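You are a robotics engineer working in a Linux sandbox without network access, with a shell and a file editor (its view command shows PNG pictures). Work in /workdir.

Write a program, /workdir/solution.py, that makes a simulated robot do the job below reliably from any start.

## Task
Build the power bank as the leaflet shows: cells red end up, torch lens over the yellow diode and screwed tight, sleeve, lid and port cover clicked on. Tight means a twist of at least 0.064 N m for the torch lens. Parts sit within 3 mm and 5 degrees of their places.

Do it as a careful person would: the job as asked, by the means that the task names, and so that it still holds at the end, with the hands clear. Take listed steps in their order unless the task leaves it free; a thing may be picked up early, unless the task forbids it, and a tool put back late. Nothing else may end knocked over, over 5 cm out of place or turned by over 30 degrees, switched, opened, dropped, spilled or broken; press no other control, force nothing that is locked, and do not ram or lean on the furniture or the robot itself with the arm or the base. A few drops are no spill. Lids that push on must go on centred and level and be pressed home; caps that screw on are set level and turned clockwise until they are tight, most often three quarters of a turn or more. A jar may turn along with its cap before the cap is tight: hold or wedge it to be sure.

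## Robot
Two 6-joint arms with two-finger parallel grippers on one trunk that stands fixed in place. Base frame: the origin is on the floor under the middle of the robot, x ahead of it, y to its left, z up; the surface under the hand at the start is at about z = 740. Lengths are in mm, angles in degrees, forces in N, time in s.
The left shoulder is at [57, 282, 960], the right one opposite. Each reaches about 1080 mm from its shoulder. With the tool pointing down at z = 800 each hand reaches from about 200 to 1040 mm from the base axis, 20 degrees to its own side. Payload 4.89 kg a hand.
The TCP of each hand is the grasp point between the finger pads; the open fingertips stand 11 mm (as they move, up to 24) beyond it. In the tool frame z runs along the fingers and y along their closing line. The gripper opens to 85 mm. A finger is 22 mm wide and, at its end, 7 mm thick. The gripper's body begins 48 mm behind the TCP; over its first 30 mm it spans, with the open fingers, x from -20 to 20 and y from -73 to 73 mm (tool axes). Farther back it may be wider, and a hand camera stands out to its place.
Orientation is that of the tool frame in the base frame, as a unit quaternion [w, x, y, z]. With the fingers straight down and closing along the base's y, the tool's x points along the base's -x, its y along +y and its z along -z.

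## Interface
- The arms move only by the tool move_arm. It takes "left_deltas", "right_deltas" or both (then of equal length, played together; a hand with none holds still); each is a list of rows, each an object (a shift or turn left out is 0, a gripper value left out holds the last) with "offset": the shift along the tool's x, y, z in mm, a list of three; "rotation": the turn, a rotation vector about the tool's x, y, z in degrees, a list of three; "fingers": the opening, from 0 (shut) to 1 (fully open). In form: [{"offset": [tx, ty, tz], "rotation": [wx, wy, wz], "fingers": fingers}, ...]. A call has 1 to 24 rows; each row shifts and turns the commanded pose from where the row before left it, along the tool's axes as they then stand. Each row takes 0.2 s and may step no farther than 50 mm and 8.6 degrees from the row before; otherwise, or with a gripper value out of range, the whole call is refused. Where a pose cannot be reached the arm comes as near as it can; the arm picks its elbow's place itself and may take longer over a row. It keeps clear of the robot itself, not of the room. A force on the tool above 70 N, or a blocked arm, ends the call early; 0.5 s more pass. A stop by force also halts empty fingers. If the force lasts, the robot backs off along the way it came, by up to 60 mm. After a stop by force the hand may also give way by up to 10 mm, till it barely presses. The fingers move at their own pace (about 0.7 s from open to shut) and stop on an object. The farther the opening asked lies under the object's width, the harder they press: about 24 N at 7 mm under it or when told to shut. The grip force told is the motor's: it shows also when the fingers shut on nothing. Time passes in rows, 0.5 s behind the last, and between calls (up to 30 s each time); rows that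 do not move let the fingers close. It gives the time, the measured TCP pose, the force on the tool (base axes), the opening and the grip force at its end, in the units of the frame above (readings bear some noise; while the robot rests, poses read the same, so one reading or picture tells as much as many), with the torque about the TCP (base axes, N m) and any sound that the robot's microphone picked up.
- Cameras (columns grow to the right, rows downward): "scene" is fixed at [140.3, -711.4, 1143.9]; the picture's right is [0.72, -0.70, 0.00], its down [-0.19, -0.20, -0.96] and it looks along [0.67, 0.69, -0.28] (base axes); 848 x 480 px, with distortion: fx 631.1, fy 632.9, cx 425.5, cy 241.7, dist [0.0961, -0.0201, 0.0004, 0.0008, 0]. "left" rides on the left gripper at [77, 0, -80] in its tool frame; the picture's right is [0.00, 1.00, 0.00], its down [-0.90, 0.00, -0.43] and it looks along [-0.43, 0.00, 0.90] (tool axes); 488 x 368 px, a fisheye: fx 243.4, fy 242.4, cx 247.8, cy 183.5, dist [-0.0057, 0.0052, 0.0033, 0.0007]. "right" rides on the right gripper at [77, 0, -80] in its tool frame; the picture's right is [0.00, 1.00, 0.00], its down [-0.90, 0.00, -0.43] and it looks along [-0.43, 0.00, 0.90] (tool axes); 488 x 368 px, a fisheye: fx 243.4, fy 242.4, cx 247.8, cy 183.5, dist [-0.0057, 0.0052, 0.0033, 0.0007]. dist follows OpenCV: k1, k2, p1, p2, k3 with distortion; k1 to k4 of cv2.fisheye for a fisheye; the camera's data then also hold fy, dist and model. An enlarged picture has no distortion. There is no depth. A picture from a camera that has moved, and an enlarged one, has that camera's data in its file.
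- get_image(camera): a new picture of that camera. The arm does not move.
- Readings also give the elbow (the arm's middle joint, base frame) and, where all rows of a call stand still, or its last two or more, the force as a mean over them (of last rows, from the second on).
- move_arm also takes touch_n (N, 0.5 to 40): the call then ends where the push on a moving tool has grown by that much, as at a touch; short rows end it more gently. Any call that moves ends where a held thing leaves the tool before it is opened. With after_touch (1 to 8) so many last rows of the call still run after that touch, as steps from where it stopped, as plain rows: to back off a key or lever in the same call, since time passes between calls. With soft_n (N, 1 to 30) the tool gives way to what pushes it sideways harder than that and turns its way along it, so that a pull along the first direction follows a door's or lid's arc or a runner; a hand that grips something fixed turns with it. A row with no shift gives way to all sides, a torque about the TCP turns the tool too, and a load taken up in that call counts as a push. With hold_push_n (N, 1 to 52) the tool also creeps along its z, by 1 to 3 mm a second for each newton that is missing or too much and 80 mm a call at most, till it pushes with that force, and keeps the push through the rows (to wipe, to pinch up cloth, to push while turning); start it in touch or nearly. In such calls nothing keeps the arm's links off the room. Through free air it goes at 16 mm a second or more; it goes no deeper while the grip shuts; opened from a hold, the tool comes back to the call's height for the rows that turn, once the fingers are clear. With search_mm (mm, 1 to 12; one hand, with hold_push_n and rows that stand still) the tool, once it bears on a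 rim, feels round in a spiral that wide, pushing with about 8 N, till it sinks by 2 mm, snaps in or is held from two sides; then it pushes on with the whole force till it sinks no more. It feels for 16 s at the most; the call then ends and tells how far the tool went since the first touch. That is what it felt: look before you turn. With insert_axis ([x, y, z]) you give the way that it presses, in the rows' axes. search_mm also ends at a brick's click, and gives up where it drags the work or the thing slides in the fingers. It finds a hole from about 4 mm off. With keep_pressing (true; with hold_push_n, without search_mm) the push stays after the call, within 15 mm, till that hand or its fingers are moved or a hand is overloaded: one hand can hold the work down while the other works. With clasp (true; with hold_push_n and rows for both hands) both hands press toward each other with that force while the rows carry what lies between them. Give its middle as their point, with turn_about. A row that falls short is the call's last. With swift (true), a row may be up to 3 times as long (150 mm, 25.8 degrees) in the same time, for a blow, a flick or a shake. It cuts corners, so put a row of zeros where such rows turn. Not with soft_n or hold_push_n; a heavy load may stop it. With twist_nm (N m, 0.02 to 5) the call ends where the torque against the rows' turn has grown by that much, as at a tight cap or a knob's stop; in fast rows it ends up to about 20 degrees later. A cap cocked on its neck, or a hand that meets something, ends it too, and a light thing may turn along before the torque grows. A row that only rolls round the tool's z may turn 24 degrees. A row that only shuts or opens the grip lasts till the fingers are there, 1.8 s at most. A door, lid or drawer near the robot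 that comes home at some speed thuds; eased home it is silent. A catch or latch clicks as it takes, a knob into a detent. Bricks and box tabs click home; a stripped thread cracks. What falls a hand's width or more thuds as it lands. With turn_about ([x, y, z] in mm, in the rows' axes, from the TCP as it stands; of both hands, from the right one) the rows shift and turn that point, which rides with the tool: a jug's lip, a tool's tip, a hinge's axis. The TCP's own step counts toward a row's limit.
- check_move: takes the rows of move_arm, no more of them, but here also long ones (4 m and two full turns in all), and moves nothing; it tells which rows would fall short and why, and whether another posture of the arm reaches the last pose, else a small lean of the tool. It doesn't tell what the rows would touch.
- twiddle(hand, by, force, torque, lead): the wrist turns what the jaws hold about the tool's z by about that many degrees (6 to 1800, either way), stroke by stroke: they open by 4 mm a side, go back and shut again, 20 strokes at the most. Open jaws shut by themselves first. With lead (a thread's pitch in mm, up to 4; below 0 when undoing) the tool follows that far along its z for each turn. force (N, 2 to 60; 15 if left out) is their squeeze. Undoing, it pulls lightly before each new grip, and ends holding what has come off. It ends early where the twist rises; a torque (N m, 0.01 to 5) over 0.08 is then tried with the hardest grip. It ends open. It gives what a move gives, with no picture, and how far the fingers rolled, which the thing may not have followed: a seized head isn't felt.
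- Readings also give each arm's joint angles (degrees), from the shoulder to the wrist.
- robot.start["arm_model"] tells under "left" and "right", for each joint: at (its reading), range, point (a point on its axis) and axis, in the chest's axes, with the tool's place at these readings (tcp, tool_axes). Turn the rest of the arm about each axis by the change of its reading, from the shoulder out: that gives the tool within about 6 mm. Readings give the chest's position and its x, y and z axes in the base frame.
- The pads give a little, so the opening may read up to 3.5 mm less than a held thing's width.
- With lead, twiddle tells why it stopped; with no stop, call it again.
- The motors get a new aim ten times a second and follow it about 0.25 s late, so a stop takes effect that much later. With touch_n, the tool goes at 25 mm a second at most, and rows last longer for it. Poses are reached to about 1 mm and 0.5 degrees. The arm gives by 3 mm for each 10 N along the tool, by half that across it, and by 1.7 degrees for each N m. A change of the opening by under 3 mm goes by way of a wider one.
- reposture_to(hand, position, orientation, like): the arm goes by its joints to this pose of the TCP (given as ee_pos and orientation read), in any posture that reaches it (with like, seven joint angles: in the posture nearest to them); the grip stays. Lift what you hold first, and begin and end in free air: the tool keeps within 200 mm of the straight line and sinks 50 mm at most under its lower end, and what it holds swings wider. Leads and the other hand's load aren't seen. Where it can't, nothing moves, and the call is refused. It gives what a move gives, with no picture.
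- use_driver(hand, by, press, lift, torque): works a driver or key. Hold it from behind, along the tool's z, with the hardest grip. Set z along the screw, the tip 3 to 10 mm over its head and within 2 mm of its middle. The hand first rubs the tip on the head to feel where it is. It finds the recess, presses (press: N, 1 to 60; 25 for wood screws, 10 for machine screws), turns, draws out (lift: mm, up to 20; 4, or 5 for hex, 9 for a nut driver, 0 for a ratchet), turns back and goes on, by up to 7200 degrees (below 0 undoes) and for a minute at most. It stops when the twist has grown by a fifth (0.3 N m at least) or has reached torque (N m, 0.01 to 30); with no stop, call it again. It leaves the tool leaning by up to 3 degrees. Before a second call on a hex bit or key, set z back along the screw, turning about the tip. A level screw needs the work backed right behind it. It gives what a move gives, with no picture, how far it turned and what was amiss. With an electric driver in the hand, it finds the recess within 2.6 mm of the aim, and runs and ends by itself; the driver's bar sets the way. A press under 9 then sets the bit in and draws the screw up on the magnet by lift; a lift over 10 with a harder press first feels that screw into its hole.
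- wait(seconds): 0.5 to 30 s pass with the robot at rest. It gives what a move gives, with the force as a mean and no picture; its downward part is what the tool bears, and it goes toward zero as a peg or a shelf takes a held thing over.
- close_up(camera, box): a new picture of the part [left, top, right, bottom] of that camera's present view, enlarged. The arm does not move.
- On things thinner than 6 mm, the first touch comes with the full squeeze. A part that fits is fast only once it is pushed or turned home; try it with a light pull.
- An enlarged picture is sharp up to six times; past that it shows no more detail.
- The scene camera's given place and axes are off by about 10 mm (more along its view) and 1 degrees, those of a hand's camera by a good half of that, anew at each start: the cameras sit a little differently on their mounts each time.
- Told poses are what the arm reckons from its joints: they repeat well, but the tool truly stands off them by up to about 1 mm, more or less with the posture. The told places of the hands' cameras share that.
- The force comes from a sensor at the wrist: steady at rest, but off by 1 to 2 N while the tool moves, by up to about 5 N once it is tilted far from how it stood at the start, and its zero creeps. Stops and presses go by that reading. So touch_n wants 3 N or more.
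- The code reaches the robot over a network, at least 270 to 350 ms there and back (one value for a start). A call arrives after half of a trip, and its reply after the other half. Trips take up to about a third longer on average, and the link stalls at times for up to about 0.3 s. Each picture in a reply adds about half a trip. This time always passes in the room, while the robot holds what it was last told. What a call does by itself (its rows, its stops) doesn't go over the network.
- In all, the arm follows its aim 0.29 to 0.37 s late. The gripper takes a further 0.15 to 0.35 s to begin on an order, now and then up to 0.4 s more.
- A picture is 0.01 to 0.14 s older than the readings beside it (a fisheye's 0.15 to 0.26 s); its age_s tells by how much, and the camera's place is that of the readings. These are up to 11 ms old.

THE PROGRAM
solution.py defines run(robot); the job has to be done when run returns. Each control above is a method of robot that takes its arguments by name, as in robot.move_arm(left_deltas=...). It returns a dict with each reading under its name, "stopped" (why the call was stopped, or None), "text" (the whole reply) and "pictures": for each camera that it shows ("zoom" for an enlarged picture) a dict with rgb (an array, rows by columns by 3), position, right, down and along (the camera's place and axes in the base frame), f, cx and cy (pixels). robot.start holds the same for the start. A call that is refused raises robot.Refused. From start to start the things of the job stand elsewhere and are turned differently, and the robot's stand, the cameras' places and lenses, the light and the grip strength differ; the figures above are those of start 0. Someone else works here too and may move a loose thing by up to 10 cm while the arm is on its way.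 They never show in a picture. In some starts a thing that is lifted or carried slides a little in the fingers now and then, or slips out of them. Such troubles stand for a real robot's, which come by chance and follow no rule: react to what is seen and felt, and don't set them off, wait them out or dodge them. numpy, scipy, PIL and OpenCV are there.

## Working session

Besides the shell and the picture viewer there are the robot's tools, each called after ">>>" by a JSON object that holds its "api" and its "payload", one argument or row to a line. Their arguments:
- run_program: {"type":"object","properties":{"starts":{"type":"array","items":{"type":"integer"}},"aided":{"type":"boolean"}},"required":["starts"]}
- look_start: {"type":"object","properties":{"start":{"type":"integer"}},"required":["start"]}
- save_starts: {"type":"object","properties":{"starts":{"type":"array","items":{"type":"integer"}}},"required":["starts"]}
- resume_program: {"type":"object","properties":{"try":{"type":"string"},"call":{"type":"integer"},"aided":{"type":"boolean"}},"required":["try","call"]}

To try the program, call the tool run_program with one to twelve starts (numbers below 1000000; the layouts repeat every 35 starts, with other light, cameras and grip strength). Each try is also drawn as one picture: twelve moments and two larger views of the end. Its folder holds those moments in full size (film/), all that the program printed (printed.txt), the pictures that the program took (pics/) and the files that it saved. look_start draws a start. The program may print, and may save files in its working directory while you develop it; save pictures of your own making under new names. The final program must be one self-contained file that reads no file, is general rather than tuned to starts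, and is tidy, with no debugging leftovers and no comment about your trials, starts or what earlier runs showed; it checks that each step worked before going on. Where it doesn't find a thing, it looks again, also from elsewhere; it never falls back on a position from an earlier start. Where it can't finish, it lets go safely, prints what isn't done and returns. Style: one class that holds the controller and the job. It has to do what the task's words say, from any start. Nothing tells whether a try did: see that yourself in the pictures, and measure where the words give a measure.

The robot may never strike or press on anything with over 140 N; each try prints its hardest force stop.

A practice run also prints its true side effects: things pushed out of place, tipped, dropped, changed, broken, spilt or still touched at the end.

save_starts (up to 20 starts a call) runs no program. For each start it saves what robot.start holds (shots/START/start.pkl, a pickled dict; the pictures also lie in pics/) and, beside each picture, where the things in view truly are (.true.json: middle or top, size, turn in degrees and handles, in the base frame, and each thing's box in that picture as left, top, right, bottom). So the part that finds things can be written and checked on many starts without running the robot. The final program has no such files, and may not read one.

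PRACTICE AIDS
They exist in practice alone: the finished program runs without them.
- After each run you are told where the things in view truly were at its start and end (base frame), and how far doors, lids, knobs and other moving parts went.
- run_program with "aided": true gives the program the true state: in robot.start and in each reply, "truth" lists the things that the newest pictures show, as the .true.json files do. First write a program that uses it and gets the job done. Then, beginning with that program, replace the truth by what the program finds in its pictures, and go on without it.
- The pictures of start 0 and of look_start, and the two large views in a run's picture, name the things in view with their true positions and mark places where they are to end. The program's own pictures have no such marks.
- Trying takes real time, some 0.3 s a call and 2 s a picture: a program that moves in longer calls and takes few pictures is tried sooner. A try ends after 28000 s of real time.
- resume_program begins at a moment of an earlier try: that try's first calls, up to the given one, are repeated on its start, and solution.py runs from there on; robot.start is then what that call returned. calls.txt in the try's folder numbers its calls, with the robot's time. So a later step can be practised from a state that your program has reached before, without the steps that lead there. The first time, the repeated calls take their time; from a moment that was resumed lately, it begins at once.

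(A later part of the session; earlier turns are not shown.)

View /workdir/tmp/m0.png

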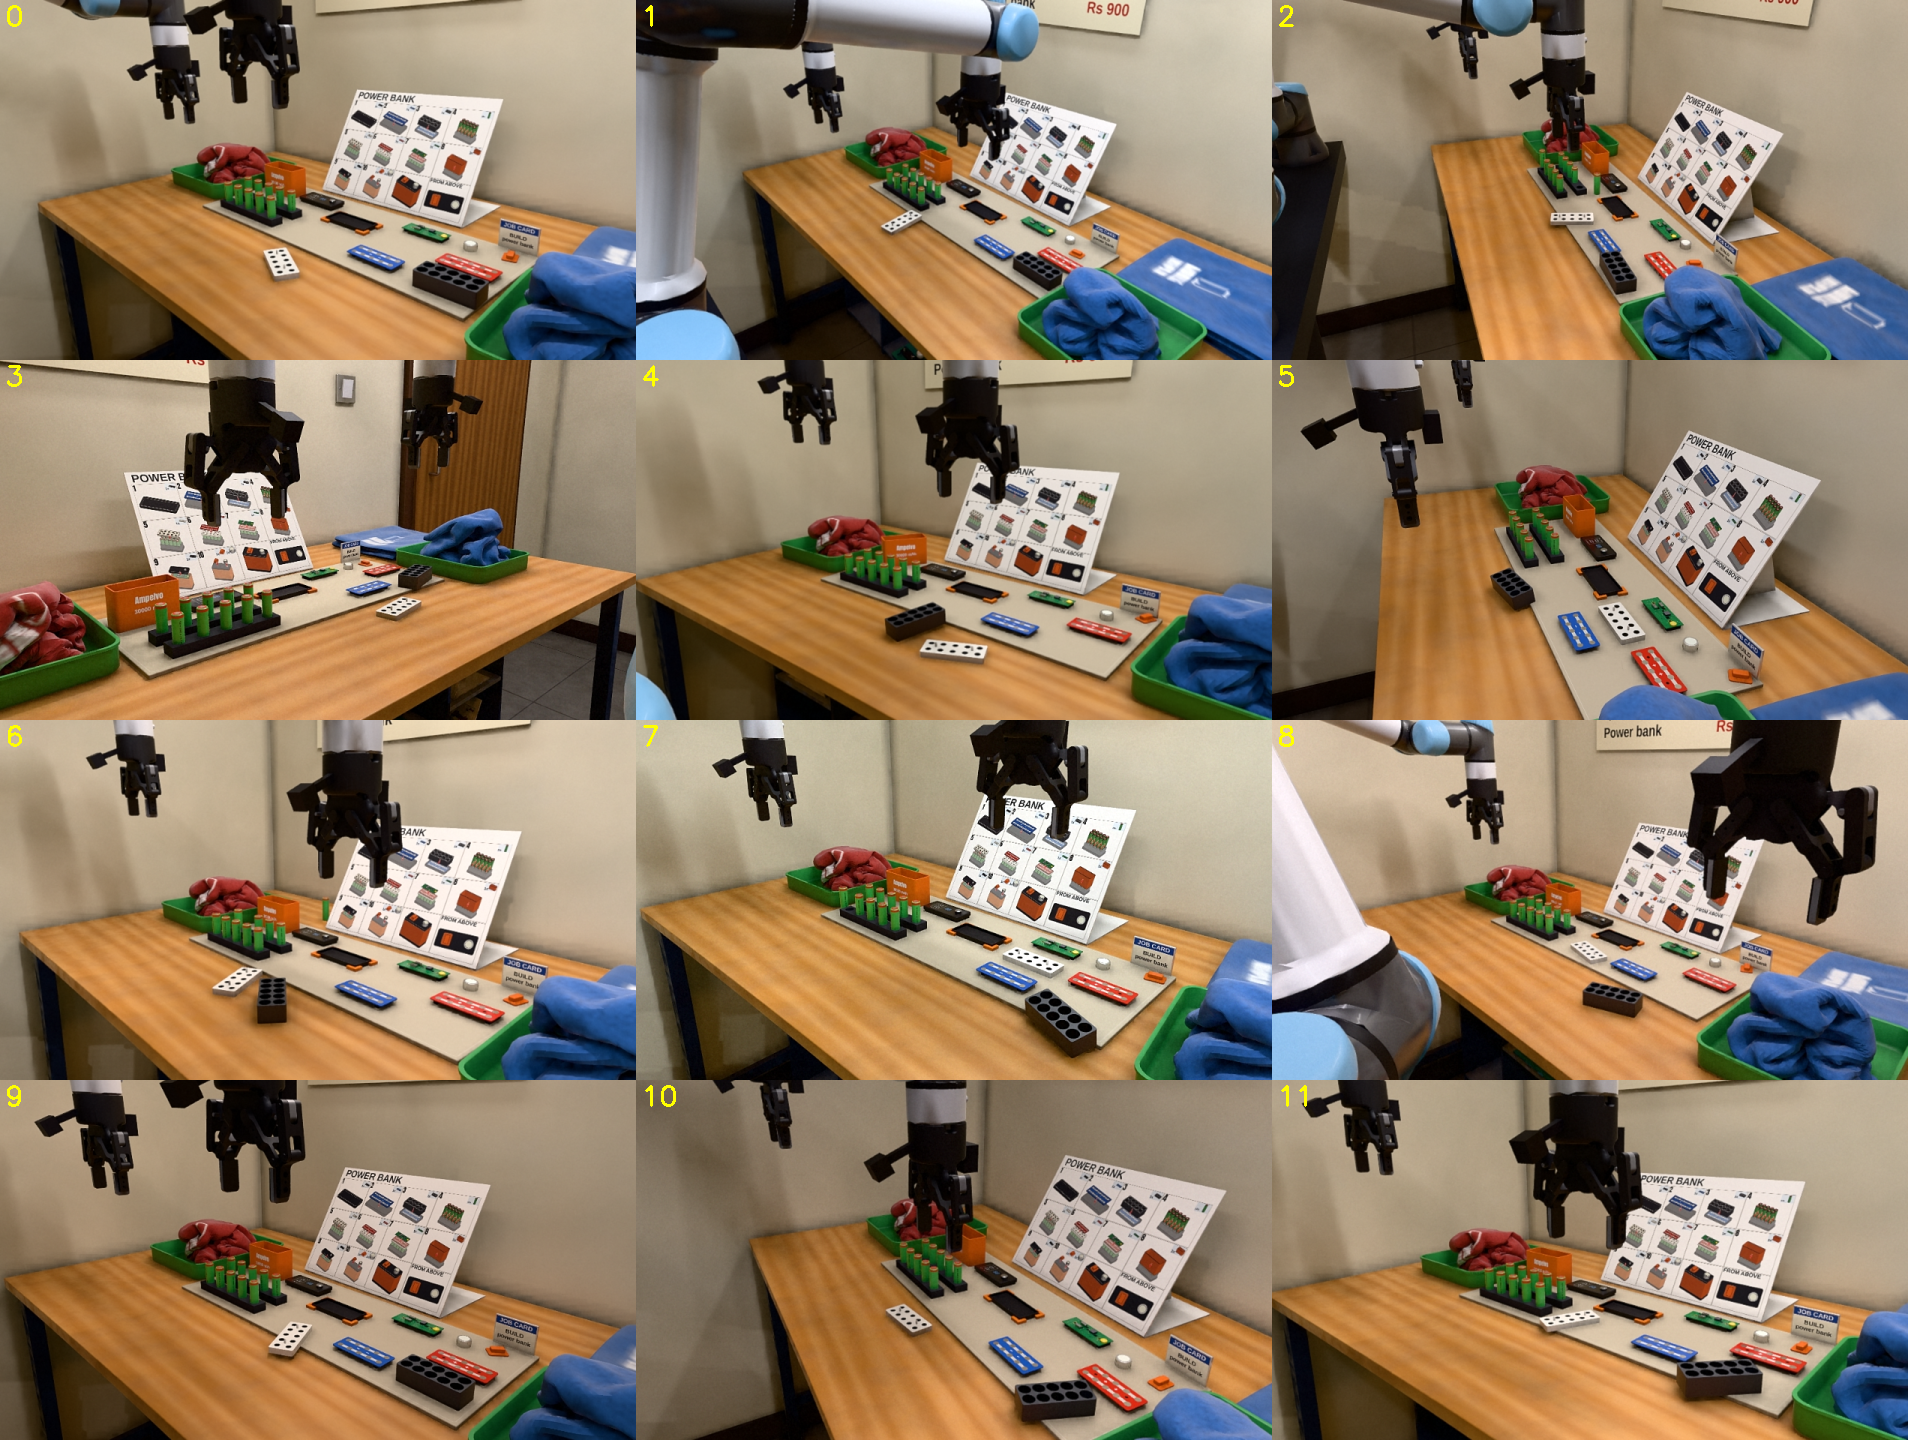

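View /workdir/tmp/m12.png

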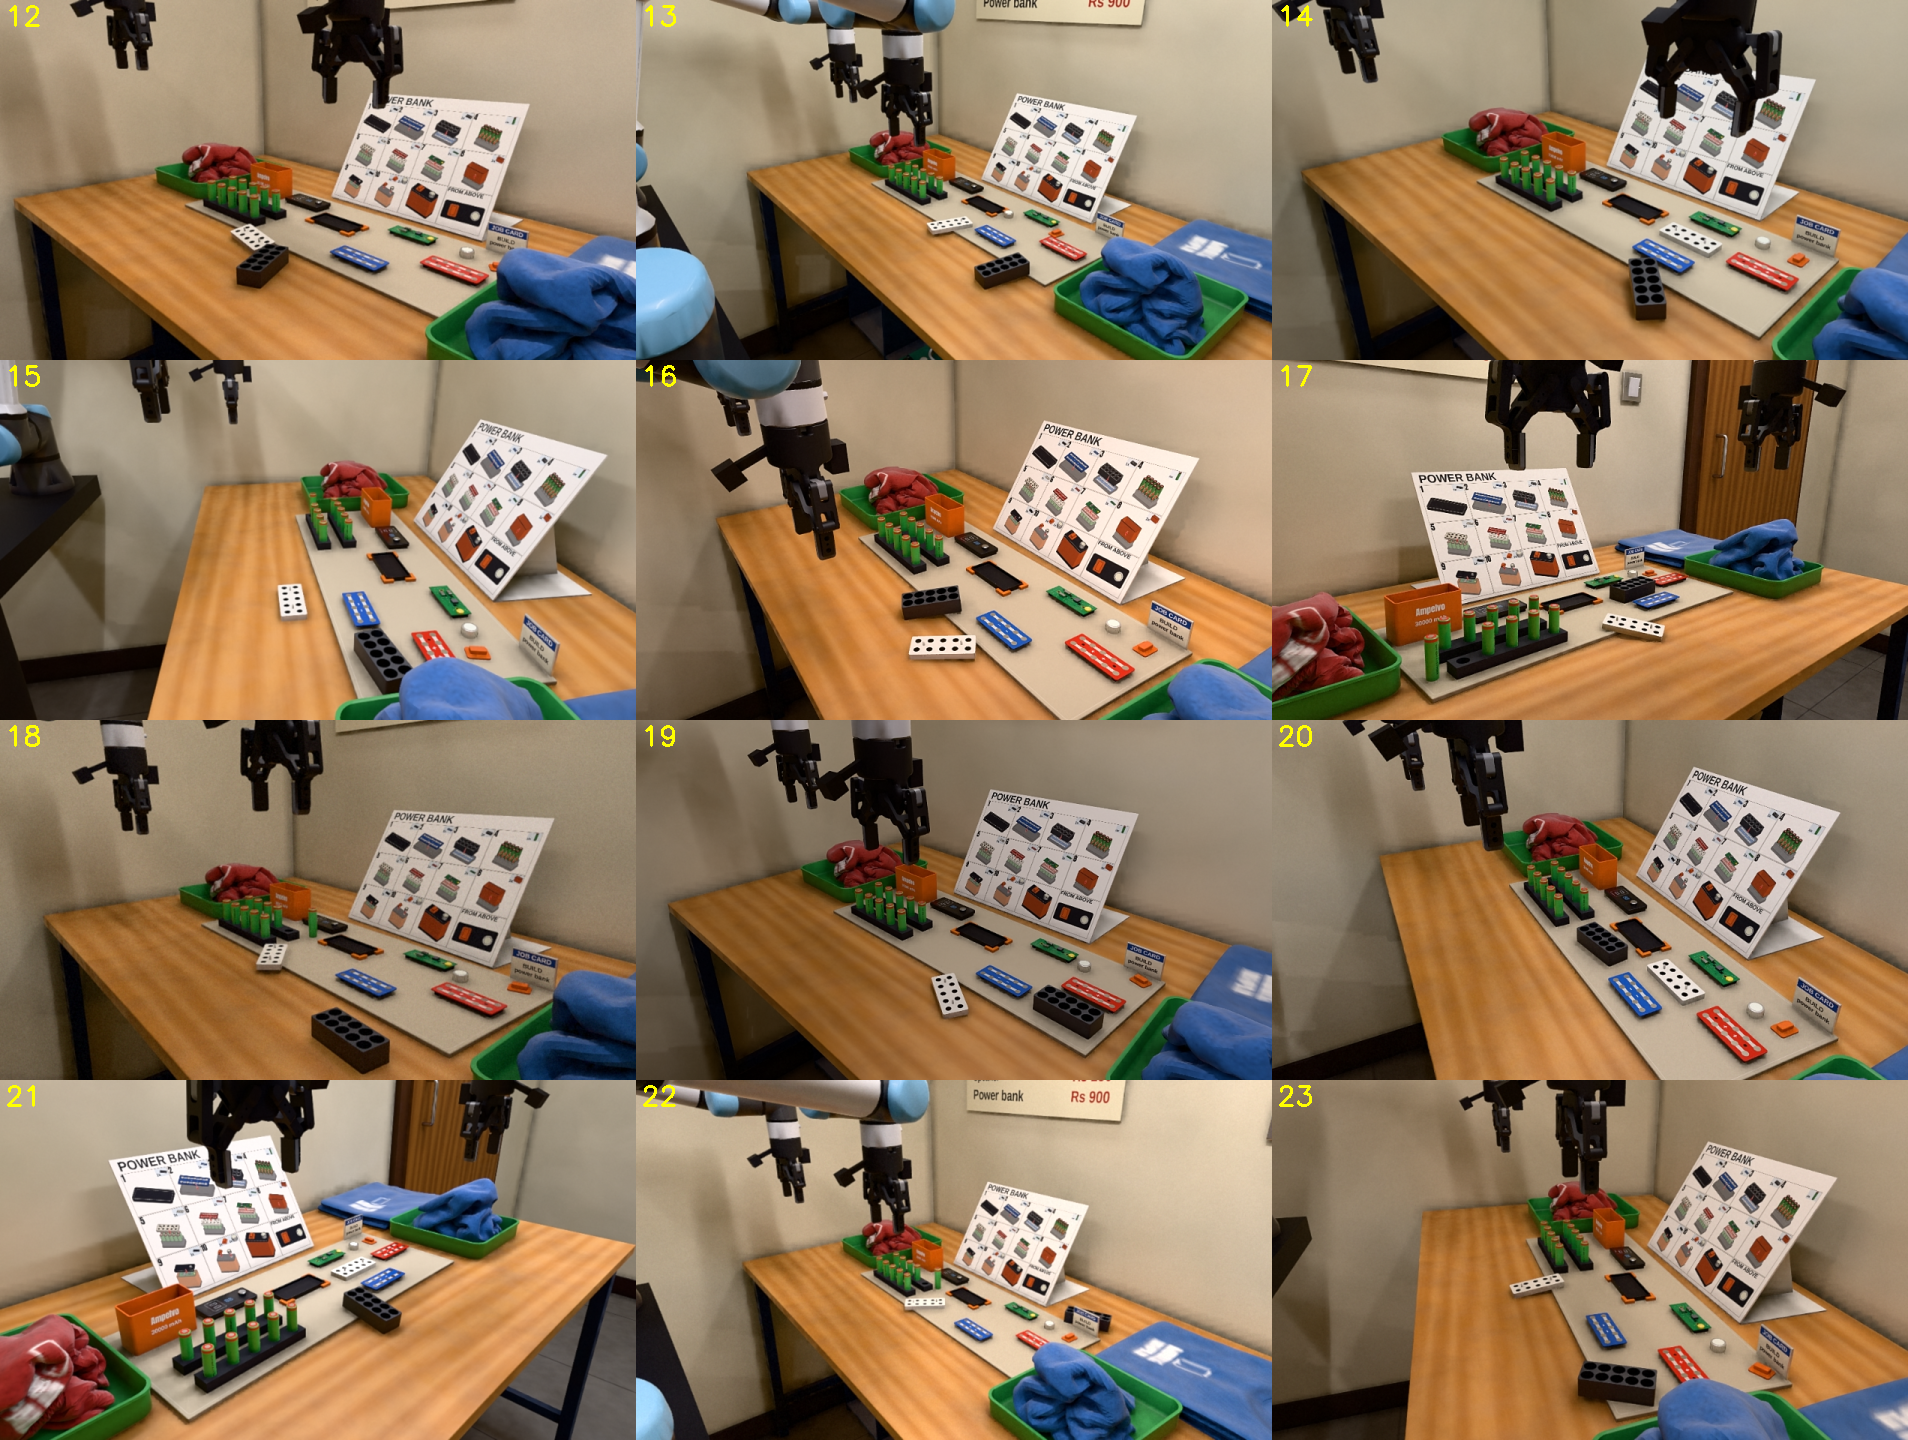

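```bash
cd /workdir; cat > truthlist.py <<'E'
import json,pickle,numpy as np
for s in range(35):
    T={}
    for c in ['scene','left','right']:
        for t in json.load(open(f'shots/{s}/pics/000_{c}.true.json'))['things']:
            T[(t['name'],tuple(t['centre']))]=t
    m=[k[1] for k in T if k[0]=='minus plate'][0]
    off=np.array(m[:2])-[760,-200]
    nom=[(x,y) for x in (745,805) for y in (255,213,171,129,87)]
    odd=[]
    for k in T:
        if k[0]=='battery cell':
            p=np.array(k[1][:2])-off
            if min(np.hypot(*(p-n)) for n in nom)>1: odd.append((*[int(v) for v in p],int(k[1][2]),T[k]['tilt']))
    st=pickle.load(open(f'shots/{s}/start.pkl','rb'))
    h=[(k[0][:4],*[int(v) for v in np.array(k[1][:2])-off],T[k]['tilt']) for k in T if 'holder' in k[0]]
    print(s,off.astype(int),h,odd,set(k[0] for k in T)-{'battery cell','minus plate','plus plate','circuit board','case sleeve','deep cell holder','shallow cell holder'} or '',[int(v) for v in st['left_ee_pos']],[int(v) for v in st['right_ee_pos']],[int(v) for v in st['chest position']])
E
python3 truthlist.py
cat > solution.py <<'E'
import numpy as np, cv2
def run(robot):
    for i,b in enumerate([[430,110,570,230],[530,120,680,240],[430,190,570,300],[510,200,650,310],[420,100,690,320],[380,240,560,340],[520,280,740,420]]):
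        r=robot.close_up(camera='scene',box=b)
        print({k:(v.shape if k=='rgb' else v) for k,v in r['pictures']['zoom'].items()}, r.keys(), r['time'] if 'time' in r else None)
E
```

```text
0 [0 0] [('deep', 755, -356, 0), ('shal', 634, -77, 0)] []  [643, 273, 984] [533, -171, 1069] [0, 0, 959]
1 [0 0] [('deep', 760, -340, 0), ('shal', 652, 51, 4)] []  [553, 245, 998] [638, -258, 1064] [0, 0, 960]
2 [   0 -100] [('deep', 735, -331, 0), ('shal', 728, -64, 0)] [(756, 302, 780, 0), (849, 62, 780, 0)]  [545, 127, 1089] [638, -387, 1056] [0, 0, 960]
3 [ 0 50] [('deep', 732, -330, 0), ('shal', 648, -166, 0)] []  [562, 290, 987] [631, -172, 1033] [0, 0, 959]
4 [0 0] [('deep', 651, -59, 4), ('shal', 623, -176, 0)] []  [647, 227, 1090] [582, -238, 1032] [0, 0, 960]
5 [0 0] [('deep', 682, -25, 8), ('shal', 842, -200, 0)] []  [669, 354, 1069] [520, -207, 1019] [0, 0, 960]
6 [0 0] [('deep', 631, -112, 0), ('shal', 645, 12, 0)] [(1076, 232, 772, 0)]  [627, 337, 1046] [643, -275, 981] [0, 0, 960]
7 [  0 100] [('deep', 698, -346, 10), ('shal', 842, -200, 0)] [(750, 283, 780, 0)]  [607, 387, 992] [647, -203, 1055] [0, 0, 960]
8 [  0 100] [('deep', 632, -265, 0), ('shal', 751, -60, 0)] []  [678, 368, 997] [418, -559, 1093] [0, 0, 959]
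9 [0 0] [('deep', 760, -340, 0), ('shal', 707, -73, 0)] []  [523, 200, 1018] [511, -228, 1070] [0, 0, 959]
10 [  50 -100] [('deep', 737, -332, 0), ('shal', 651, 16, 0)] []  [542, 143, 1080] [662, -303, 1005] [0, 0, 960]
11 [  50 -100] [('deep', 716, -320, 0), ('shal', 747, 6, 0)] []  [592, 205, 1039] [583, -327, 988] [0, 0, 960]
12 [ 0 50] [('deep', 621, -103, 0), ('shal', 684, 16, 9)] []  [592, 329, 1081] [667, -211, 1048] [0, 0, 960]
13 [0 0] [('deep', 660, -331, 4), ('shal', 710, -85, 0)] []  [667, 366, 1017] [531, -177, 1039] [0, 0, 960]
14 [ 50 -50] [('deep', 665, -242, 5), ('shal', 842, -200, 0)] []  [522, 206, 1045] [665, -391, 1067] [0, 0, 959]
15 [  50 -100] [('deep', 754, -352, 0), ('shal', 645, -140, 0)] [(754, 301, 780, 0)]  [606, 253, 1011] [508, -236, 1089] [0, 0, 960]
16 [ 50 -50] [('deep', 695, -64, 7), ('shal', 650, -176, 4)] []  [525, 194, 1069] [522, -202, 994] [0, 0, 960]
17 [0 0] [('deep', 825, -195, 0), ('shal', 694, -59, 7)] [(755, 297, 780, 0)]  [554, 235, 1071] [531, -177, 1057] [0, 0, 960]
18 [0 0] [('deep', 623, -313, 0), ('shal', 710, 5, 0)] [(852, 62, 780, 0)]  [560, 272, 991] [587, -220, 1053] [0, 0, 960]
19 [   0 -100] [('deep', 760, -340, 0), ('shal', 661, -154, 5)] []  [677, 245, 1026] [551, -251, 1054] [0, 0, 960]
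20 [ 0 50] [('deep', 777, -49, 0), ('shal', 842, -200, 0)] []  [523, 301, 1040] [538, -152, 1080] [0, 0, 960]
21 [0 0] [('deep', 692, -68, 7), ('shal', 842, -200, 0)] []  [621, 246, 1091] [637, -320, 1025] [0, 0, 959]
22 [ 0 50] [('deep', 1023, -338, 5), ('shal', 744, -6, 0)] [(838, 67, 780, 0)]  [508, 311, 1042] [541, -146, 1070] [0, 0, 960]
23 [ 0 50] [('deep', 726, -357, 0), ('shal', 678, 18, 6)] []  [667, 408, 992] [681, -264, 1059] [0, 0, 959]
24 [0 0] [('deep', 680, -318, 5), ('shal', 763, 2, 0)] [(760, 310, 780, 0), (972, 61, 780, 0)]  [572, 285, 996] [598, -183, 1044] [0, 0, 960]
25 [   0 -100] [('deep', 760, -340, 0), ('shal', 615, -250, 0)] [(862, 61, 780, 0)]  [525, 194, 1067] [548, -260, 1074] [0, 0, 960]
26 [0 0] [('deep', 616, -215, 0), ('shal', 702, -65, 11)] []  [684, 317, 1016] [634, -269, 1032] [0, 0, 959]
27 [  50 -100] [('deep', 778, -45, 0), ('shal', 645, 60, 0)] []  [712, 257, 990] [642, -307, 1032] [0, 0, 960]
28 [  0 100] [('deep', 657, -176, 5), ('shal', 637, 54, 0)] []  [566, 367, 995] [645, -170, 1016] [0, 0, 960]
29 [0 0] [('deep', 642, -105, 0), ('shal', 693, 5, 7)] []  [632, 240, 1024] [609, -254, 1090] [0, 0, 960]
30 [ 0 50] [('deep', 651, -120, 4), ('shal', 842, -200, 0)] []  [623, 273, 1062] [652, -173, 1009] [0, 0, 960]
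31 [ 50 -50] [('deep', 733, -67, 0), ('shal', 703, -315, 8)] []  [300, 509, 985] [703, -310, 1022] [0, 0, 960]
32 [0 0] [('deep', 724, -330, 0), ('shal', 672, -58, 7)] [(837, 67, 780, 0)]  [505, 242, 1048] [589, -246, 1040] [0, 0, 960]
33 [  0 -50] [('deep', 665, -91, 0), ('shal', 616, -295, 0)] []  [612, 187, 1069] [636, -402, 1043] [0, 0, 960]
34 [0 0] [('deep', 675, -370, 5), ('shal', 647, -204, 0)] []  [676, 335, 983] [645, -217, 1059] [0, 0, 960]
```

>>> {"api": "run_program", "payload": {
  "starts": [0],
  "aided": true
}}

```text
start 0: the program ran to its end; ended at 4 s after 7 calls; force stops 0; side effects: none; picture: runs/003_start0/film.png
truly, at the start (base frame, mm): minus plate middle [760.0, -200.0, 757.0], turned -90.0 degrees; deep cell holder middle [755.0, -356.0, 763.0], turned -87.0 degrees; battery cell middle [745.0, 255.0, 780.0], turned -90.0 degrees; battery cell middle [745.0, 213.0, 780.0], turned -43.0 degrees; battery cell middle [745.0, 171.0, 780.0], turned 4.0 degrees; battery cell middle [745.0, 129.0, 780.0], turned 51.0 degrees; battery cell middle [745.0, 87.0, 780.0], turned 98.0 degrees; battery cell middle [805.0, 255.0, 780.0], turned 145.0 degrees; battery cell middle [805.0, 213.0, 780.0], turned -168.0 degrees; battery cell middle [805.0, 171.0, 780.0], turned -121.0 degrees; battery cell middle [805.0, 129.0, 780.0], turned -74.0 degrees; battery cell middle [805.0, 87.0, 780.0], turned -27.0 degrees; shallow cell holder middle [634.0, -77.0, 750.0], turned 63.0 degrees; plus plate middle [842.0, -340.0, 757.0], turned -90.0 degrees; circuit board middle [925.0, -200.0, 760.0], turned -90.0 degrees; case sleeve middle [915.0, 240.0, 785.0], turned -90.0 degrees
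truly, at the end (base frame, mm): minus plate middle [760.0, -200.0, 757.0], turned -90.0 degrees; deep cell holder middle [755.0, -356.0, 763.0], turned -87.0 degrees; battery cell middle [745.0, 255.0, 780.0], turned -90.0 degrees; battery cell middle [745.0, 213.0, 780.0], turned -43.0 degrees; battery cell middle [745.0, 171.0, 780.0], turned 4.0 degrees; battery cell middle [745.0, 129.0, 780.0], turned 51.0 degrees; battery cell middle [745.0, 87.0, 780.0], turned 98.0 degrees; battery cell middle [805.0, 255.0, 780.0], turned 145.0 degrees; battery cell middle [805.0, 213.0, 780.0], turned -168.0 degrees; battery cell middle [805.0, 171.0, 780.0], turned -121.0 degrees; battery cell middle [805.0, 129.0, 780.0], turned -74.0 degrees; battery cell middle [805.0, 87.0, 780.0], turned -27.0 degrees; shallow cell holder middle [634.0, -77.0, 750.0], turned 63.0 degrees; plus plate middle [842.0, -340.0, 757.0], turned -90.0 degrees; circuit board middle [925.0, -200.0, 760.0], turned -90.0 degrees; case sleeve middle [915.0, 240.0, 785.0], turned -90.0 degrees
), 'right': array([ 0.7159, -0.6983,  0.    ]), 'down': array([-0.1947, -0.1996, -0.9603]), 'along': array([ 0.6706,  0.6874, -0.2789]), 'f': 2550.8, 'cx': 124.5, 'cy': 528.7, 'age_s': 0.035, 'rgb': (482, 848, 3)} dict_keys(['stopped', 'text', '4.04 times; it has an f, cx and cy of its own', 'truth', 'pictures']) None
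{'position': array([ 140.3, -711.4, 1143.9]), 'right': array([ 0.7159, -0.6983,  0.    ]), 'down': array([-0.1947, -0.1996, -0.9603]), 'along': array([ 0.6706,  0.6874, -0.2789]), 'f': 2556.0, 'cx': -293.8, 'cy': 488.5, 'age_s': 0.048, 'rgb': (482, 848, 3)} dict_keys(['stopped', 'text', '4.05 times; it has an f, cx and cy of its own', 'truth', 'pictures']) None
{'position': array([ 140.3, -711.4, 1143.9]), 'right': array([ 0.7159, -0.6983,  0.    ]), 'down': array([-0.1947, -0.1996, -0.9603]), 'along': array([ 0.6706,  0.6874, -0.2789]), 'f': 2775.1, 'cx': 98.1, 'cy': 226.4, 'age_s': 0.021, 'rgb': (482, 848, 3)} dict_keys(['stopped', 'text', '4.40 times; it has an f, cx and cy of its own', 'truth', 'pictures']) None
{'position': array([ 140.3, -711.4, 1143.9]), 'right': array([ 0.7159, -0.6983,  0.    ]), 'down': array([-0.1947, -0.1996, -0.9603]), 'along': array([ 0.6706,  0.6874, -0.2789]), 'f': 2781.2, 'cx': -250.2, 'cy': 182.8, 'age_s': 0.038, 'rgb': (482, 848, 3)} dict_keys(['stopped', 'text', '4.41 times; it has an f, cx and cy of its own', 'truth', 'pictures']) None
{'position': array([ 140.3, -711.4, 1143.9]), 'right': array([ 0.7159, -0.6983,  0.    ]), 'down': array([-0.1947, -0.1996, -0.9603]), 'along': array([ 0.6706,  0.6874, -0.2789]), 'f': 1391.1, 'cx': 143.3, 'cy': 309.9, 'age_s': 0.041, 'rgb': (482, 848, 3)} dict_keys(['stopped', 'text', '2.20 times; it has an f, cx and cy of its own', 'truth', 'pictures']) None
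{'position': array([ 140.3, -711.4, 1143.9]), 'right': array([ 0.7159, -0.6983,  0.    ]), 'down': array([-0.1947, -0.1996, -0.9603]), 'along': array([ 0.6706,  0.6874, -0.2789]), 'f': 2984.4, 'cx': 215.0, 'cy': 13.7, 'age_s': 0.024, 'rgb': (482, 848, 3)} dict_keys(['stopped', 'text', '4.73 times; it has an f, cx and cy of its own', 'truth', 'pictures']) None
{'position': array([ 140.3, -711.4, 1143.9]), 'right': array([ 0.7159, -0.6983,  0.    ]), 'down': array([-0.1947, -0.1996, -0.9603]), 'along': array([ 0.6706,  0.6874, -0.2789]), 'f': 2190.8, 'cx': -271.8, 'cy': -129.5, 'age_s': 0.044, 'rgb': (482, 848, 3)} dict_keys(['stopped', 'text', '3.47 times; it has an f, cx and cy of its own', 'truth', 'pictures']) None
```

```bash
cd /workdir; ls -R runs/003_start0 | head -50; cat runs/003_start0/calls.txt; cd runs/003_start0/pics; python3 -c "
import cv2,glob,numpy as np
f=sorted(glob.glob('*zoom*.png'))
print(f)
im=[cv2.imread(x) for x in f]
cv2.imwrite('/workdir/tmp/a.png',np.vstack([np.hstack(im[0:2]),np.hstack(im[2:4]),np.hstack(im[5:7])]))
"
```

```text
runs/003_start0:
calls.txt
film
film.png
pics
printed.txt
solution.py

runs/003_start0/film:
00_0s.png
01_0s.png
02_0s.png
03_0s.png
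04_0s.png
05_0s.png
06_4s.png
07_4s.png
08_4s.png
09_4s.png
10_4s.png
11_4s.png

runs/003_start0/pics:
000_left.json
000_left.png
000_right.json
000_right.png
000_scene.json
000_scene.png
001_zoom.json
001_zoom.png
002_zoom.json
002_zoom.png
003_zoom.json
003_zoom.png
004_zoom.json
004_zoom.png
005_zoom.json
005_zoom.png
006_zoom.json
006_zoom.png
007_zoom.json
007_zoom.png
1 0.2 s close_up
2 0.8 s close_up
3 1.3 s close_up
4 1.9 s close_up
5 2.5 s close_up
6 3.0 s close_up
7 3.5 s close_up
['001_zoom.png', '002_zoom.png', '003_zoom.png', '004_zoom.png', '005_zoom.png', '006_zoom.png', '007_zoom.png']
```

View /workdir/tmp/a.png

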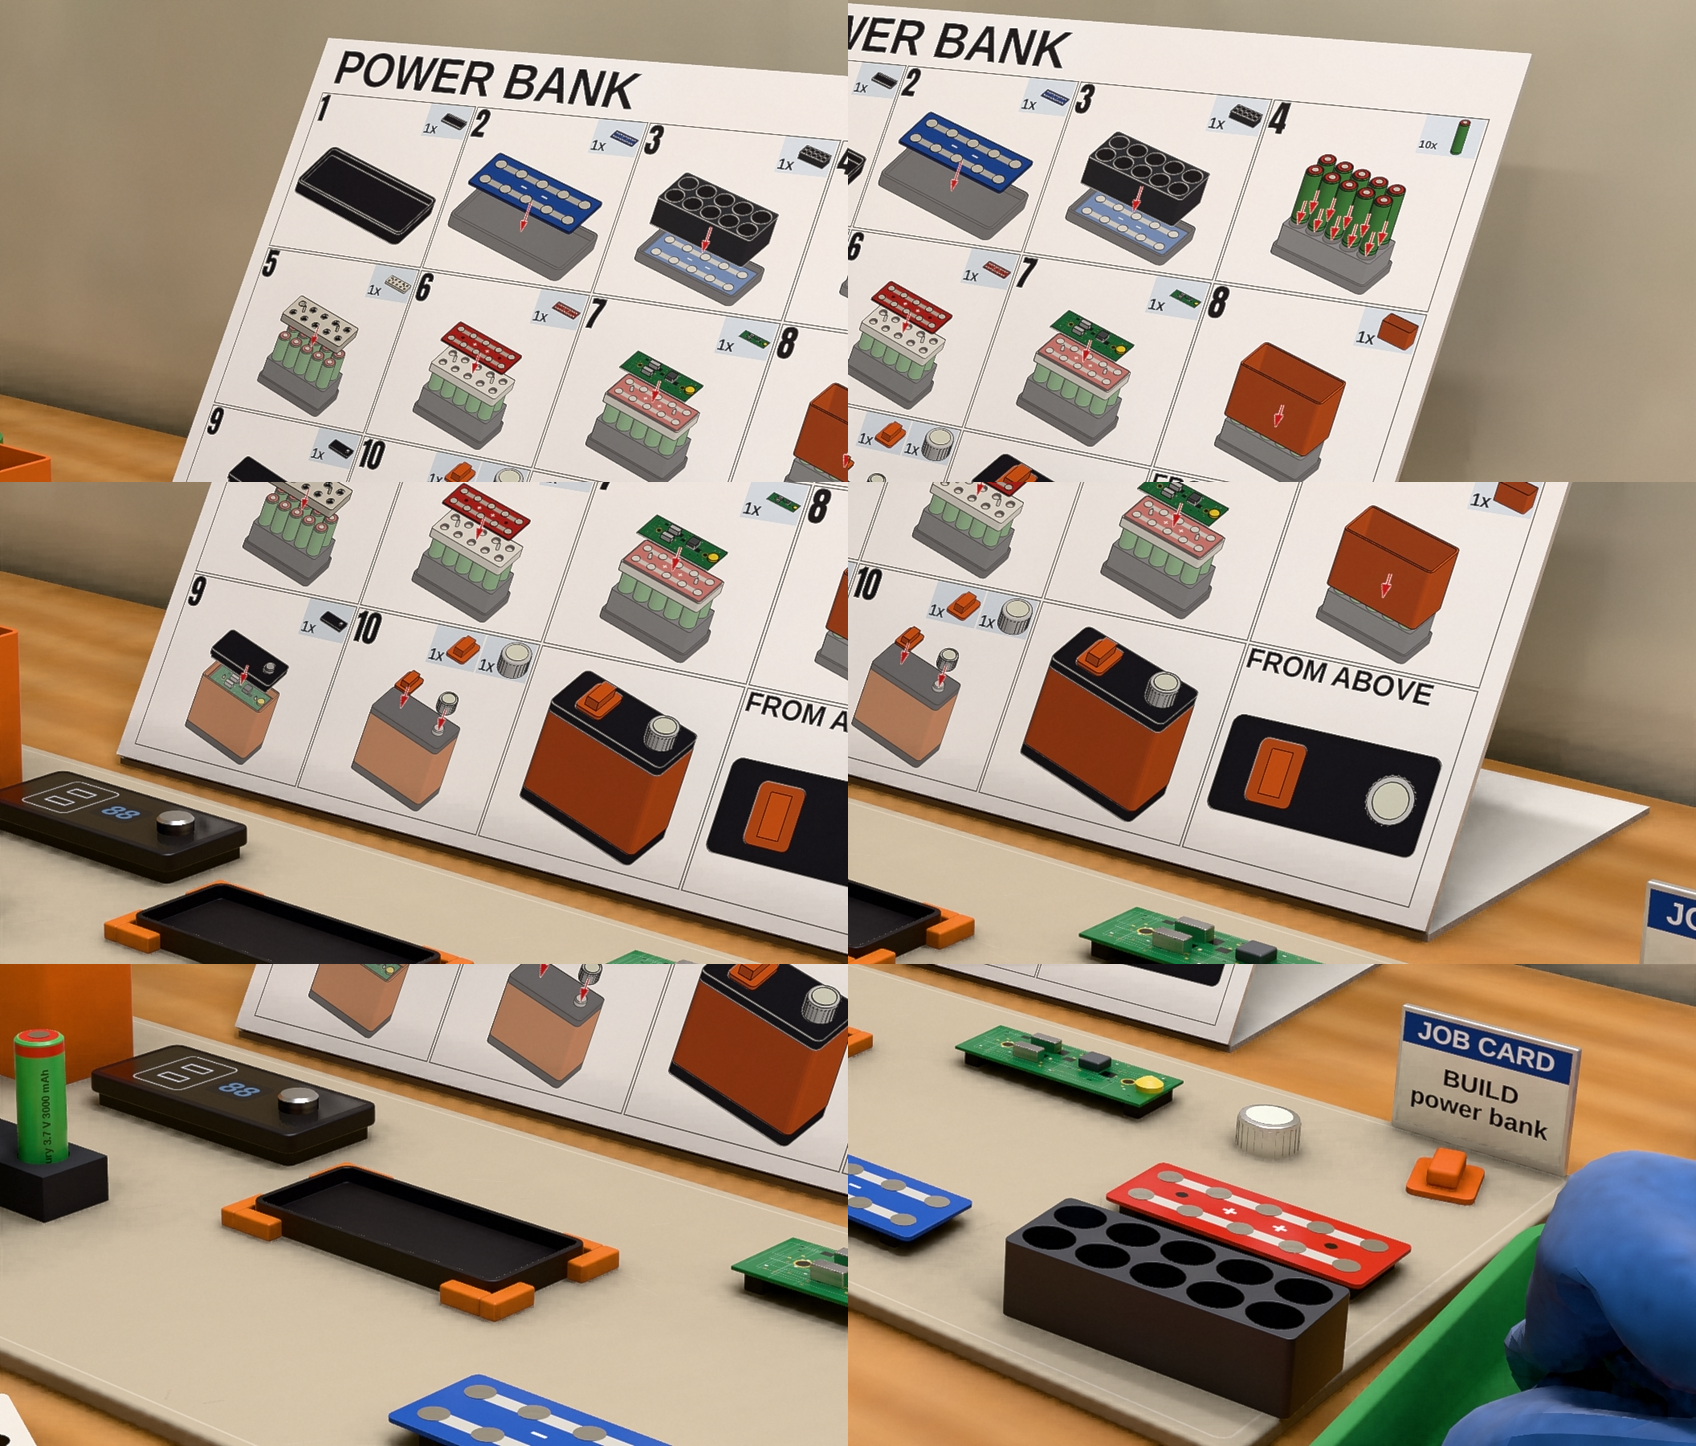

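View /workdir/runs/003_start0/film.png

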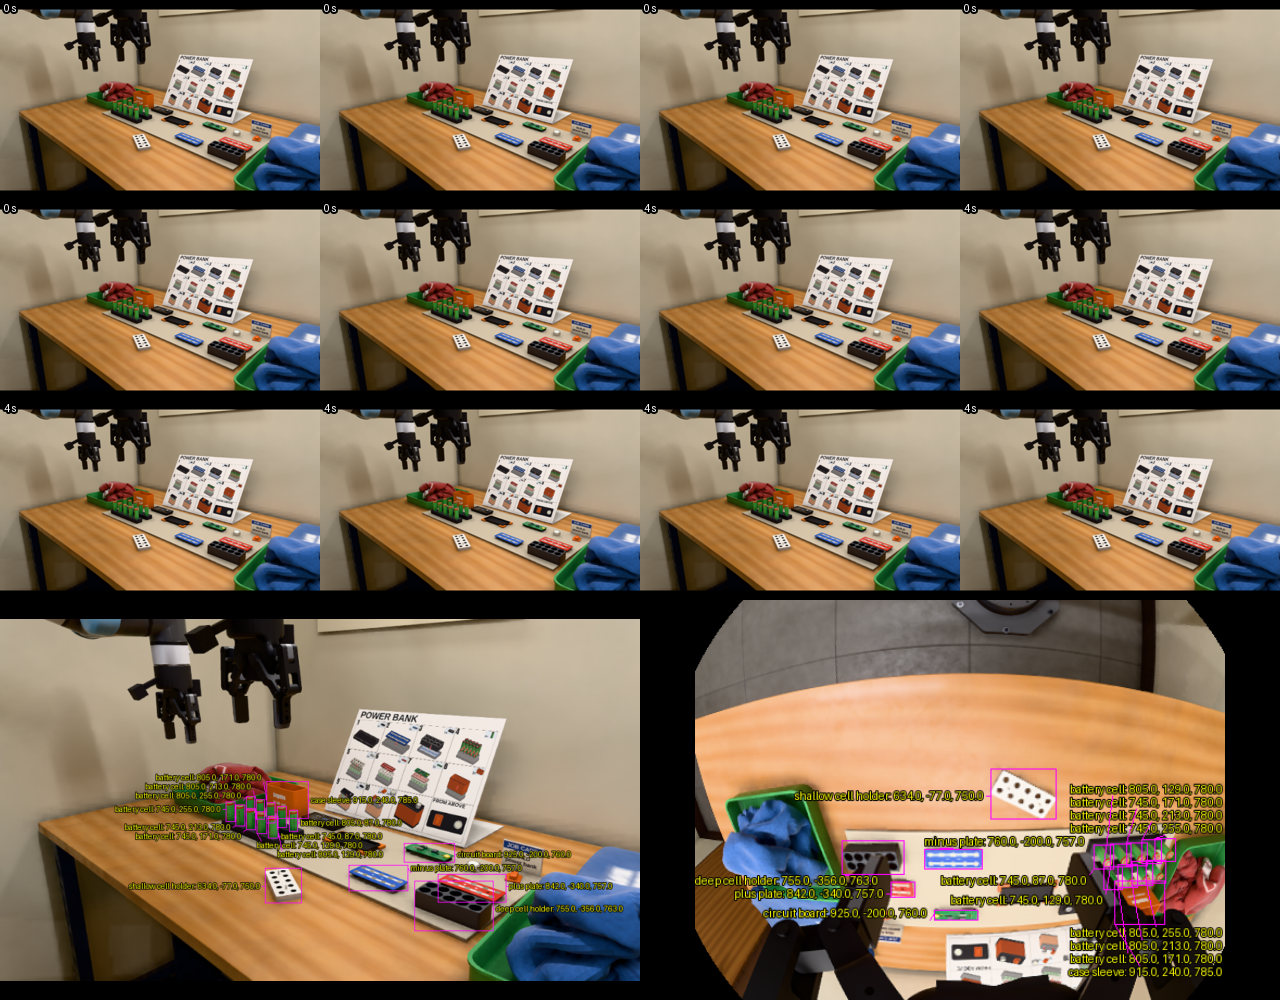

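```bash
cd /workdir; cat > lib0.py <<'E'
import numpy as np, cv2, json, pickle
from scipy.spatial.transform import Rotation as Rot
def down(yaw=0.,pitch=0.):
    R=np.array([[-1,0,0],[0,1,0],[0,0,-1.]])
    return Rot.from_euler('z',yaw,degrees=True).as_matrix()@R@Rot.from_euler('y',pitch,degrees=True).as_matrix()
class B:
    def __init__(s,robot):
        s.r=robot; s.last=robot.start
        if 'left_ee_pos' not in s.last: s.last=robot.wait(seconds=0.5)
        s.cmd={h:s.pose(h) for h in ('left','right')}
    def pose(s,h):
        q=s.last[h+'_orientation']
        return np.array(s.last[h+'_ee_pos']),Rot.from_quat([*q[1:],q[0]]).as_matrix()
    def rows(s,h,p,R,step=45,astep=8,fingers=None):
        p0,R0=s.cmd[h]
        rv=Rot.from_matrix(R0.T@R).as_rotvec()
        n=int(max(1,np.ceil(np.linalg.norm(p-p0)/step),np.ceil(np.degrees(np.linalg.norm(rv))/astep)))
        out=[]
        for i in range(n):
            Ri=R0@Rot.from_rotvec(rv*i/n).as_matrix()
            d={'offset':(Ri.T@(p-p0)/n).tolist(),'rotation':(np.degrees(rv)/n).tolist()}
            if fingers is not None: d['fingers']=fingers
            out.append(d)
        return out
    def go(s,h,p,R=None,step=45,astep=8,fingers=None,**kw):
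        p=np.array(p,float)
        if R is None: R=s.cmd[h][1]
        rows=s.rows(h,p,R,step,astep,fingers)
        for i in range(0,len(rows),24):
            s.last=s.r.move_arm(**{h+'_deltas':rows[i:i+24]},**kw)
            if s.last['stopped']: break
        s.cmd[h]=(p,R)
        if s.last['stopped']: s.cmd[h]=s.pose(h)
        s.show(h,p)
        return s.last
    def show(s,h,p=None):
        L=s.last
        print(f"t{L['time']} {h} want {None if p is None else np.round(p,1)} at {L[h+'_ee_pos']} q {L[h+'_orientation']} F {L[h+'_wrist_force']} T {L[h+'_ft_torque']} w {L[h+'_grip_width']} g {L[h+'_grip_force']} stop {L['stopped']} pics {list(L.get('pictures',{}))}", {k:v for k,v in L.items() if not k.startswith(('left_','right_','chest')) and k not in ('time','stopped','text','pictures','truth')})
E
cat lib0.py > solution.py; cat >> solution.py <<'E'
def run(robot):
    b=B(robot)
    r=b.go('right',[850,-40,850],down(0))
    print(r['text'])
    seen=set()
    def cu(h,box):
        r=robot.close_up(camera=h,box=box)
        p=r['pictures']['zoom']
        print({k:(v.shape if k=='rgb' else v) for k,v in p.items()})
        for t in r['truth']:
            if t['name'] not in seen: print(t); seen.add(t['name'])
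    r=robot.get_image(camera='right'); print(r['text'])
    cu('right',[100,60,400,290])
    cu('right',[0,0,488,368])
    b.go('right',[925,-330,850],down(0))
    cu('right',[100,60,400,290])
    b.go('right',[925,-200,830],down(0))
    cu('right',[100,60,400,290])
    b.go('right',[634,-77,830],down(0))
    cu('right',[100,60,400,290])
    b.go('right',[600,-300,1000],down(0))
    b.go('left',[915,95,880],down(0))
    cu('left',[100,60,400,290])
    b.go('left',[915,240,900],down(0))
    cu('left',[100,60,400,290])
    b.go('left',[775,170,880],down(0))
    cu('left',[100,60,400,290])
E
```

```text
(no output)
```

>>> {"api": "run_program", "payload": {
  "starts": [0],
  "aided": true
}}

```text
start 0: the program ran to its end; ended at 24 s after 17 calls; force stops 0; side effects: none; picture: runs/004_start0/film.png
truly, at the start (base frame, mm): minus plate middle [760.0, -200.0, 757.0], turned -90.0 degrees; deep cell holder middle [755.0, -356.0, 763.0], turned -87.0 degrees; battery cell middle [745.0, 255.0, 780.0], turned -90.0 degrees; battery cell middle [745.0, 213.0, 780.0], turned -43.0 degrees; battery cell middle [745.0, 171.0, 780.0], turned 4.0 degrees; battery cell middle [745.0, 129.0, 780.0], turned 51.0 degrees; battery cell middle [745.0, 87.0, 780.0], turned 98.0 degrees; battery cell middle [805.0, 255.0, 780.0], turned 145.0 degrees; battery cell middle [805.0, 213.0, 780.0], turned -168.0 degrees; battery cell middle [805.0, 171.0, 780.0], turned -121.0 degrees; battery cell middle [805.0, 129.0, 780.0], turned -74.0 degrees; battery cell middle [805.0, 87.0, 780.0], turned -27.0 degrees; shallow cell holder middle [634.0, -77.0, 750.0], turned 63.0 degrees; plus plate middle [842.0, -340.0, 757.0], turned -90.0 degrees;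 circuit board middle [925.0, -200.0, 760.0], turned -90.0 degrees; case sleeve middle [915.0, 240.0, 785.0], turned -90.0 degrees
truly, at the end (base frame, mm): minus plate middle [760.0, -200.0, 757.0], turned -90.0 degrees; deep cell holder middle [755.0, -356.0, 763.0], turned -87.0 degrees; battery cell middle [745.0, 255.0, 780.0], turned -90.0 degrees; battery cell middle [745.0, 213.0, 780.0], turned -43.0 degrees; battery cell middle [745.0, 171.0, 780.0], turned 4.0 degrees; battery cell middle [745.0, 129.0, 780.0], turned 51.0 degrees; battery cell middle [745.0, 87.0, 780.0], turned 98.0 degrees; battery cell middle [805.0, 255.0, 780.0], turned 145.0 degrees; battery cell middle [805.0, 213.0, 780.0], turned -168.0 degrees; battery cell middle [805.0, 171.0, 780.0], turned -121.0 degrees; battery cell middle [805.0, 129.0, 780.0], turned -74.0 degrees; battery cell middle [805.0, 87.0, 780.0], turned -27.0 degrees; shallow cell holder middle [634.0, -77.0, 750.0], turned 63.0 degrees; plus plate middle [842.0, -340.0, 757.0], turned -90.0 degrees; circuit board middle [925.0, -200.0, 760.0], turned -90.0 degrees; case sleeve middle [915.0, 240.0, 785.0], turned -90.0 degrees
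 joints allow a turn about the tool's z of": [170.0, -180.0]}
{'position': array([ 847.5, -199.2,  910.9]), 'right': array([ 2.e-04,  1.e+00, -0.e+00]), 'down': array([ 9.020e-01, -2.000e-04,  4.318e-01]), 'along': array([ 4.318e-01, -1.000e-04, -9.020e-01]), 'f': 307.4, 'cx': 239.0, 'cy': 260.5, 'age_s': 0.168, 'rgb': (488, 488, 3)}
t12.7 right want [634. -77. 830.] at [633.5, -76.6, 829.9] q [0.002, 0.0, 1.0, 0.0] F [-0.1, -0.5, -0.7] T [0.09, -0.02, 0.0] w 85.1 g 0.3 stop None pics [] {"right joints allow a turn about the tool's z of": [150.0, -190.0]}
{'position': array([556.8, -76.7, 910.6]), 'right': array([-0.e+00,  1.e+00,  2.e-04]), 'down': array([0.9016, 0.    , 0.4326]), 'along': array([ 4.326e-01,  2.000e-04, -9.016e-01]), 'f': 307.4, 'cx': 239.0, 'cy': 260.5, 'age_s': 0.171, 'rgb': (488, 488, 3)}
t15.7 right want [ 600. -300. 1000.] at [599.1, -299.6, 1000.0] q [0.002, 0.0, 1.0, 0.001] F [-0.3, -0.2, -0.8] T [0.02, -0.04, -0.02] w 85.1 g 0.1 stop None pics [] {"right joints allow a turn about the tool's z of": [170.0, -170.0]}
t18.4 left want [915.  95. 880.] at [912.6, 95.5, 879.1] q [0.002, 0.001, 1.0, -0.002] F [0.2, 0.0, 0.2] T [-0.02, 0.02, 0.0] w 85.1 g 0.0 stop None pics [] {"left joints allow a turn about the tool's z of": [0.0, 0.0]}
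{'position': array([835.6,  96.2, 958.8]), 'right': array([ 0.0012,  1.    , -0.0039]), 'down': array([9.009e-01, 6.000e-04, 4.342e-01]), 'along': array([ 0.4342, -0.004 , -0.9009]), 'f': 307.4, 'cx': 239.0, 'cy': 260.5, 'age_s': 0.212, 'rgb': (488, 488, 3)}
t20.8 left want [915. 240. 900.] at [914.8, 240.5, 899.8] q [0.001, 0.0, 1.0, -0.002] F [-0.1, 0.2, 0.6] T [-0.01, -0.02, 0.0] w 85.1 g 0.1 stop None pics [] {"left joints allow a turn about the tool's z of": [170.0, -170.0]}
{'position': array([837.9, 240.5, 979.4]), 'right': array([-1.0e-04,  1.0e+00, -2.4e-03]), 'down': array([0.9014, 0.0012, 0.4328]), 'along': array([ 0.4328, -0.0021, -0.9014]), 'f': 307.4, 'cx': 239.0, 'cy': 260.5, 'age_s': 0.208, 'rgb': (488, 488, 3)}
t23.2 left want [775. 170. 880.] at [774.5, 170.0, 879.7] q [0.002, 0.0, 1.0, -0.001] F [0.2, -0.1, 0.2] T [0.03, 0.04, 0.0] w 85.1 g 0.0 stop None pics [] {"left joints allow a turn about the tool's z of": [180.0, -160.0]}
{'position': array([697.9, 169.6, 960.2]), 'right': array([ 3.0e-04,  1.0e+00, -1.6e-03]), 'down': array([9.012e-01, 4.000e-04, 4.333e-01]), 'along': array([ 0.4333, -0.0016, -0.9012]), 'f': 307.4, 'cx': 239.0, 'cy': 260.5, 'age_s': 0.191, 'rgb': (488, 488, 3)}
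```

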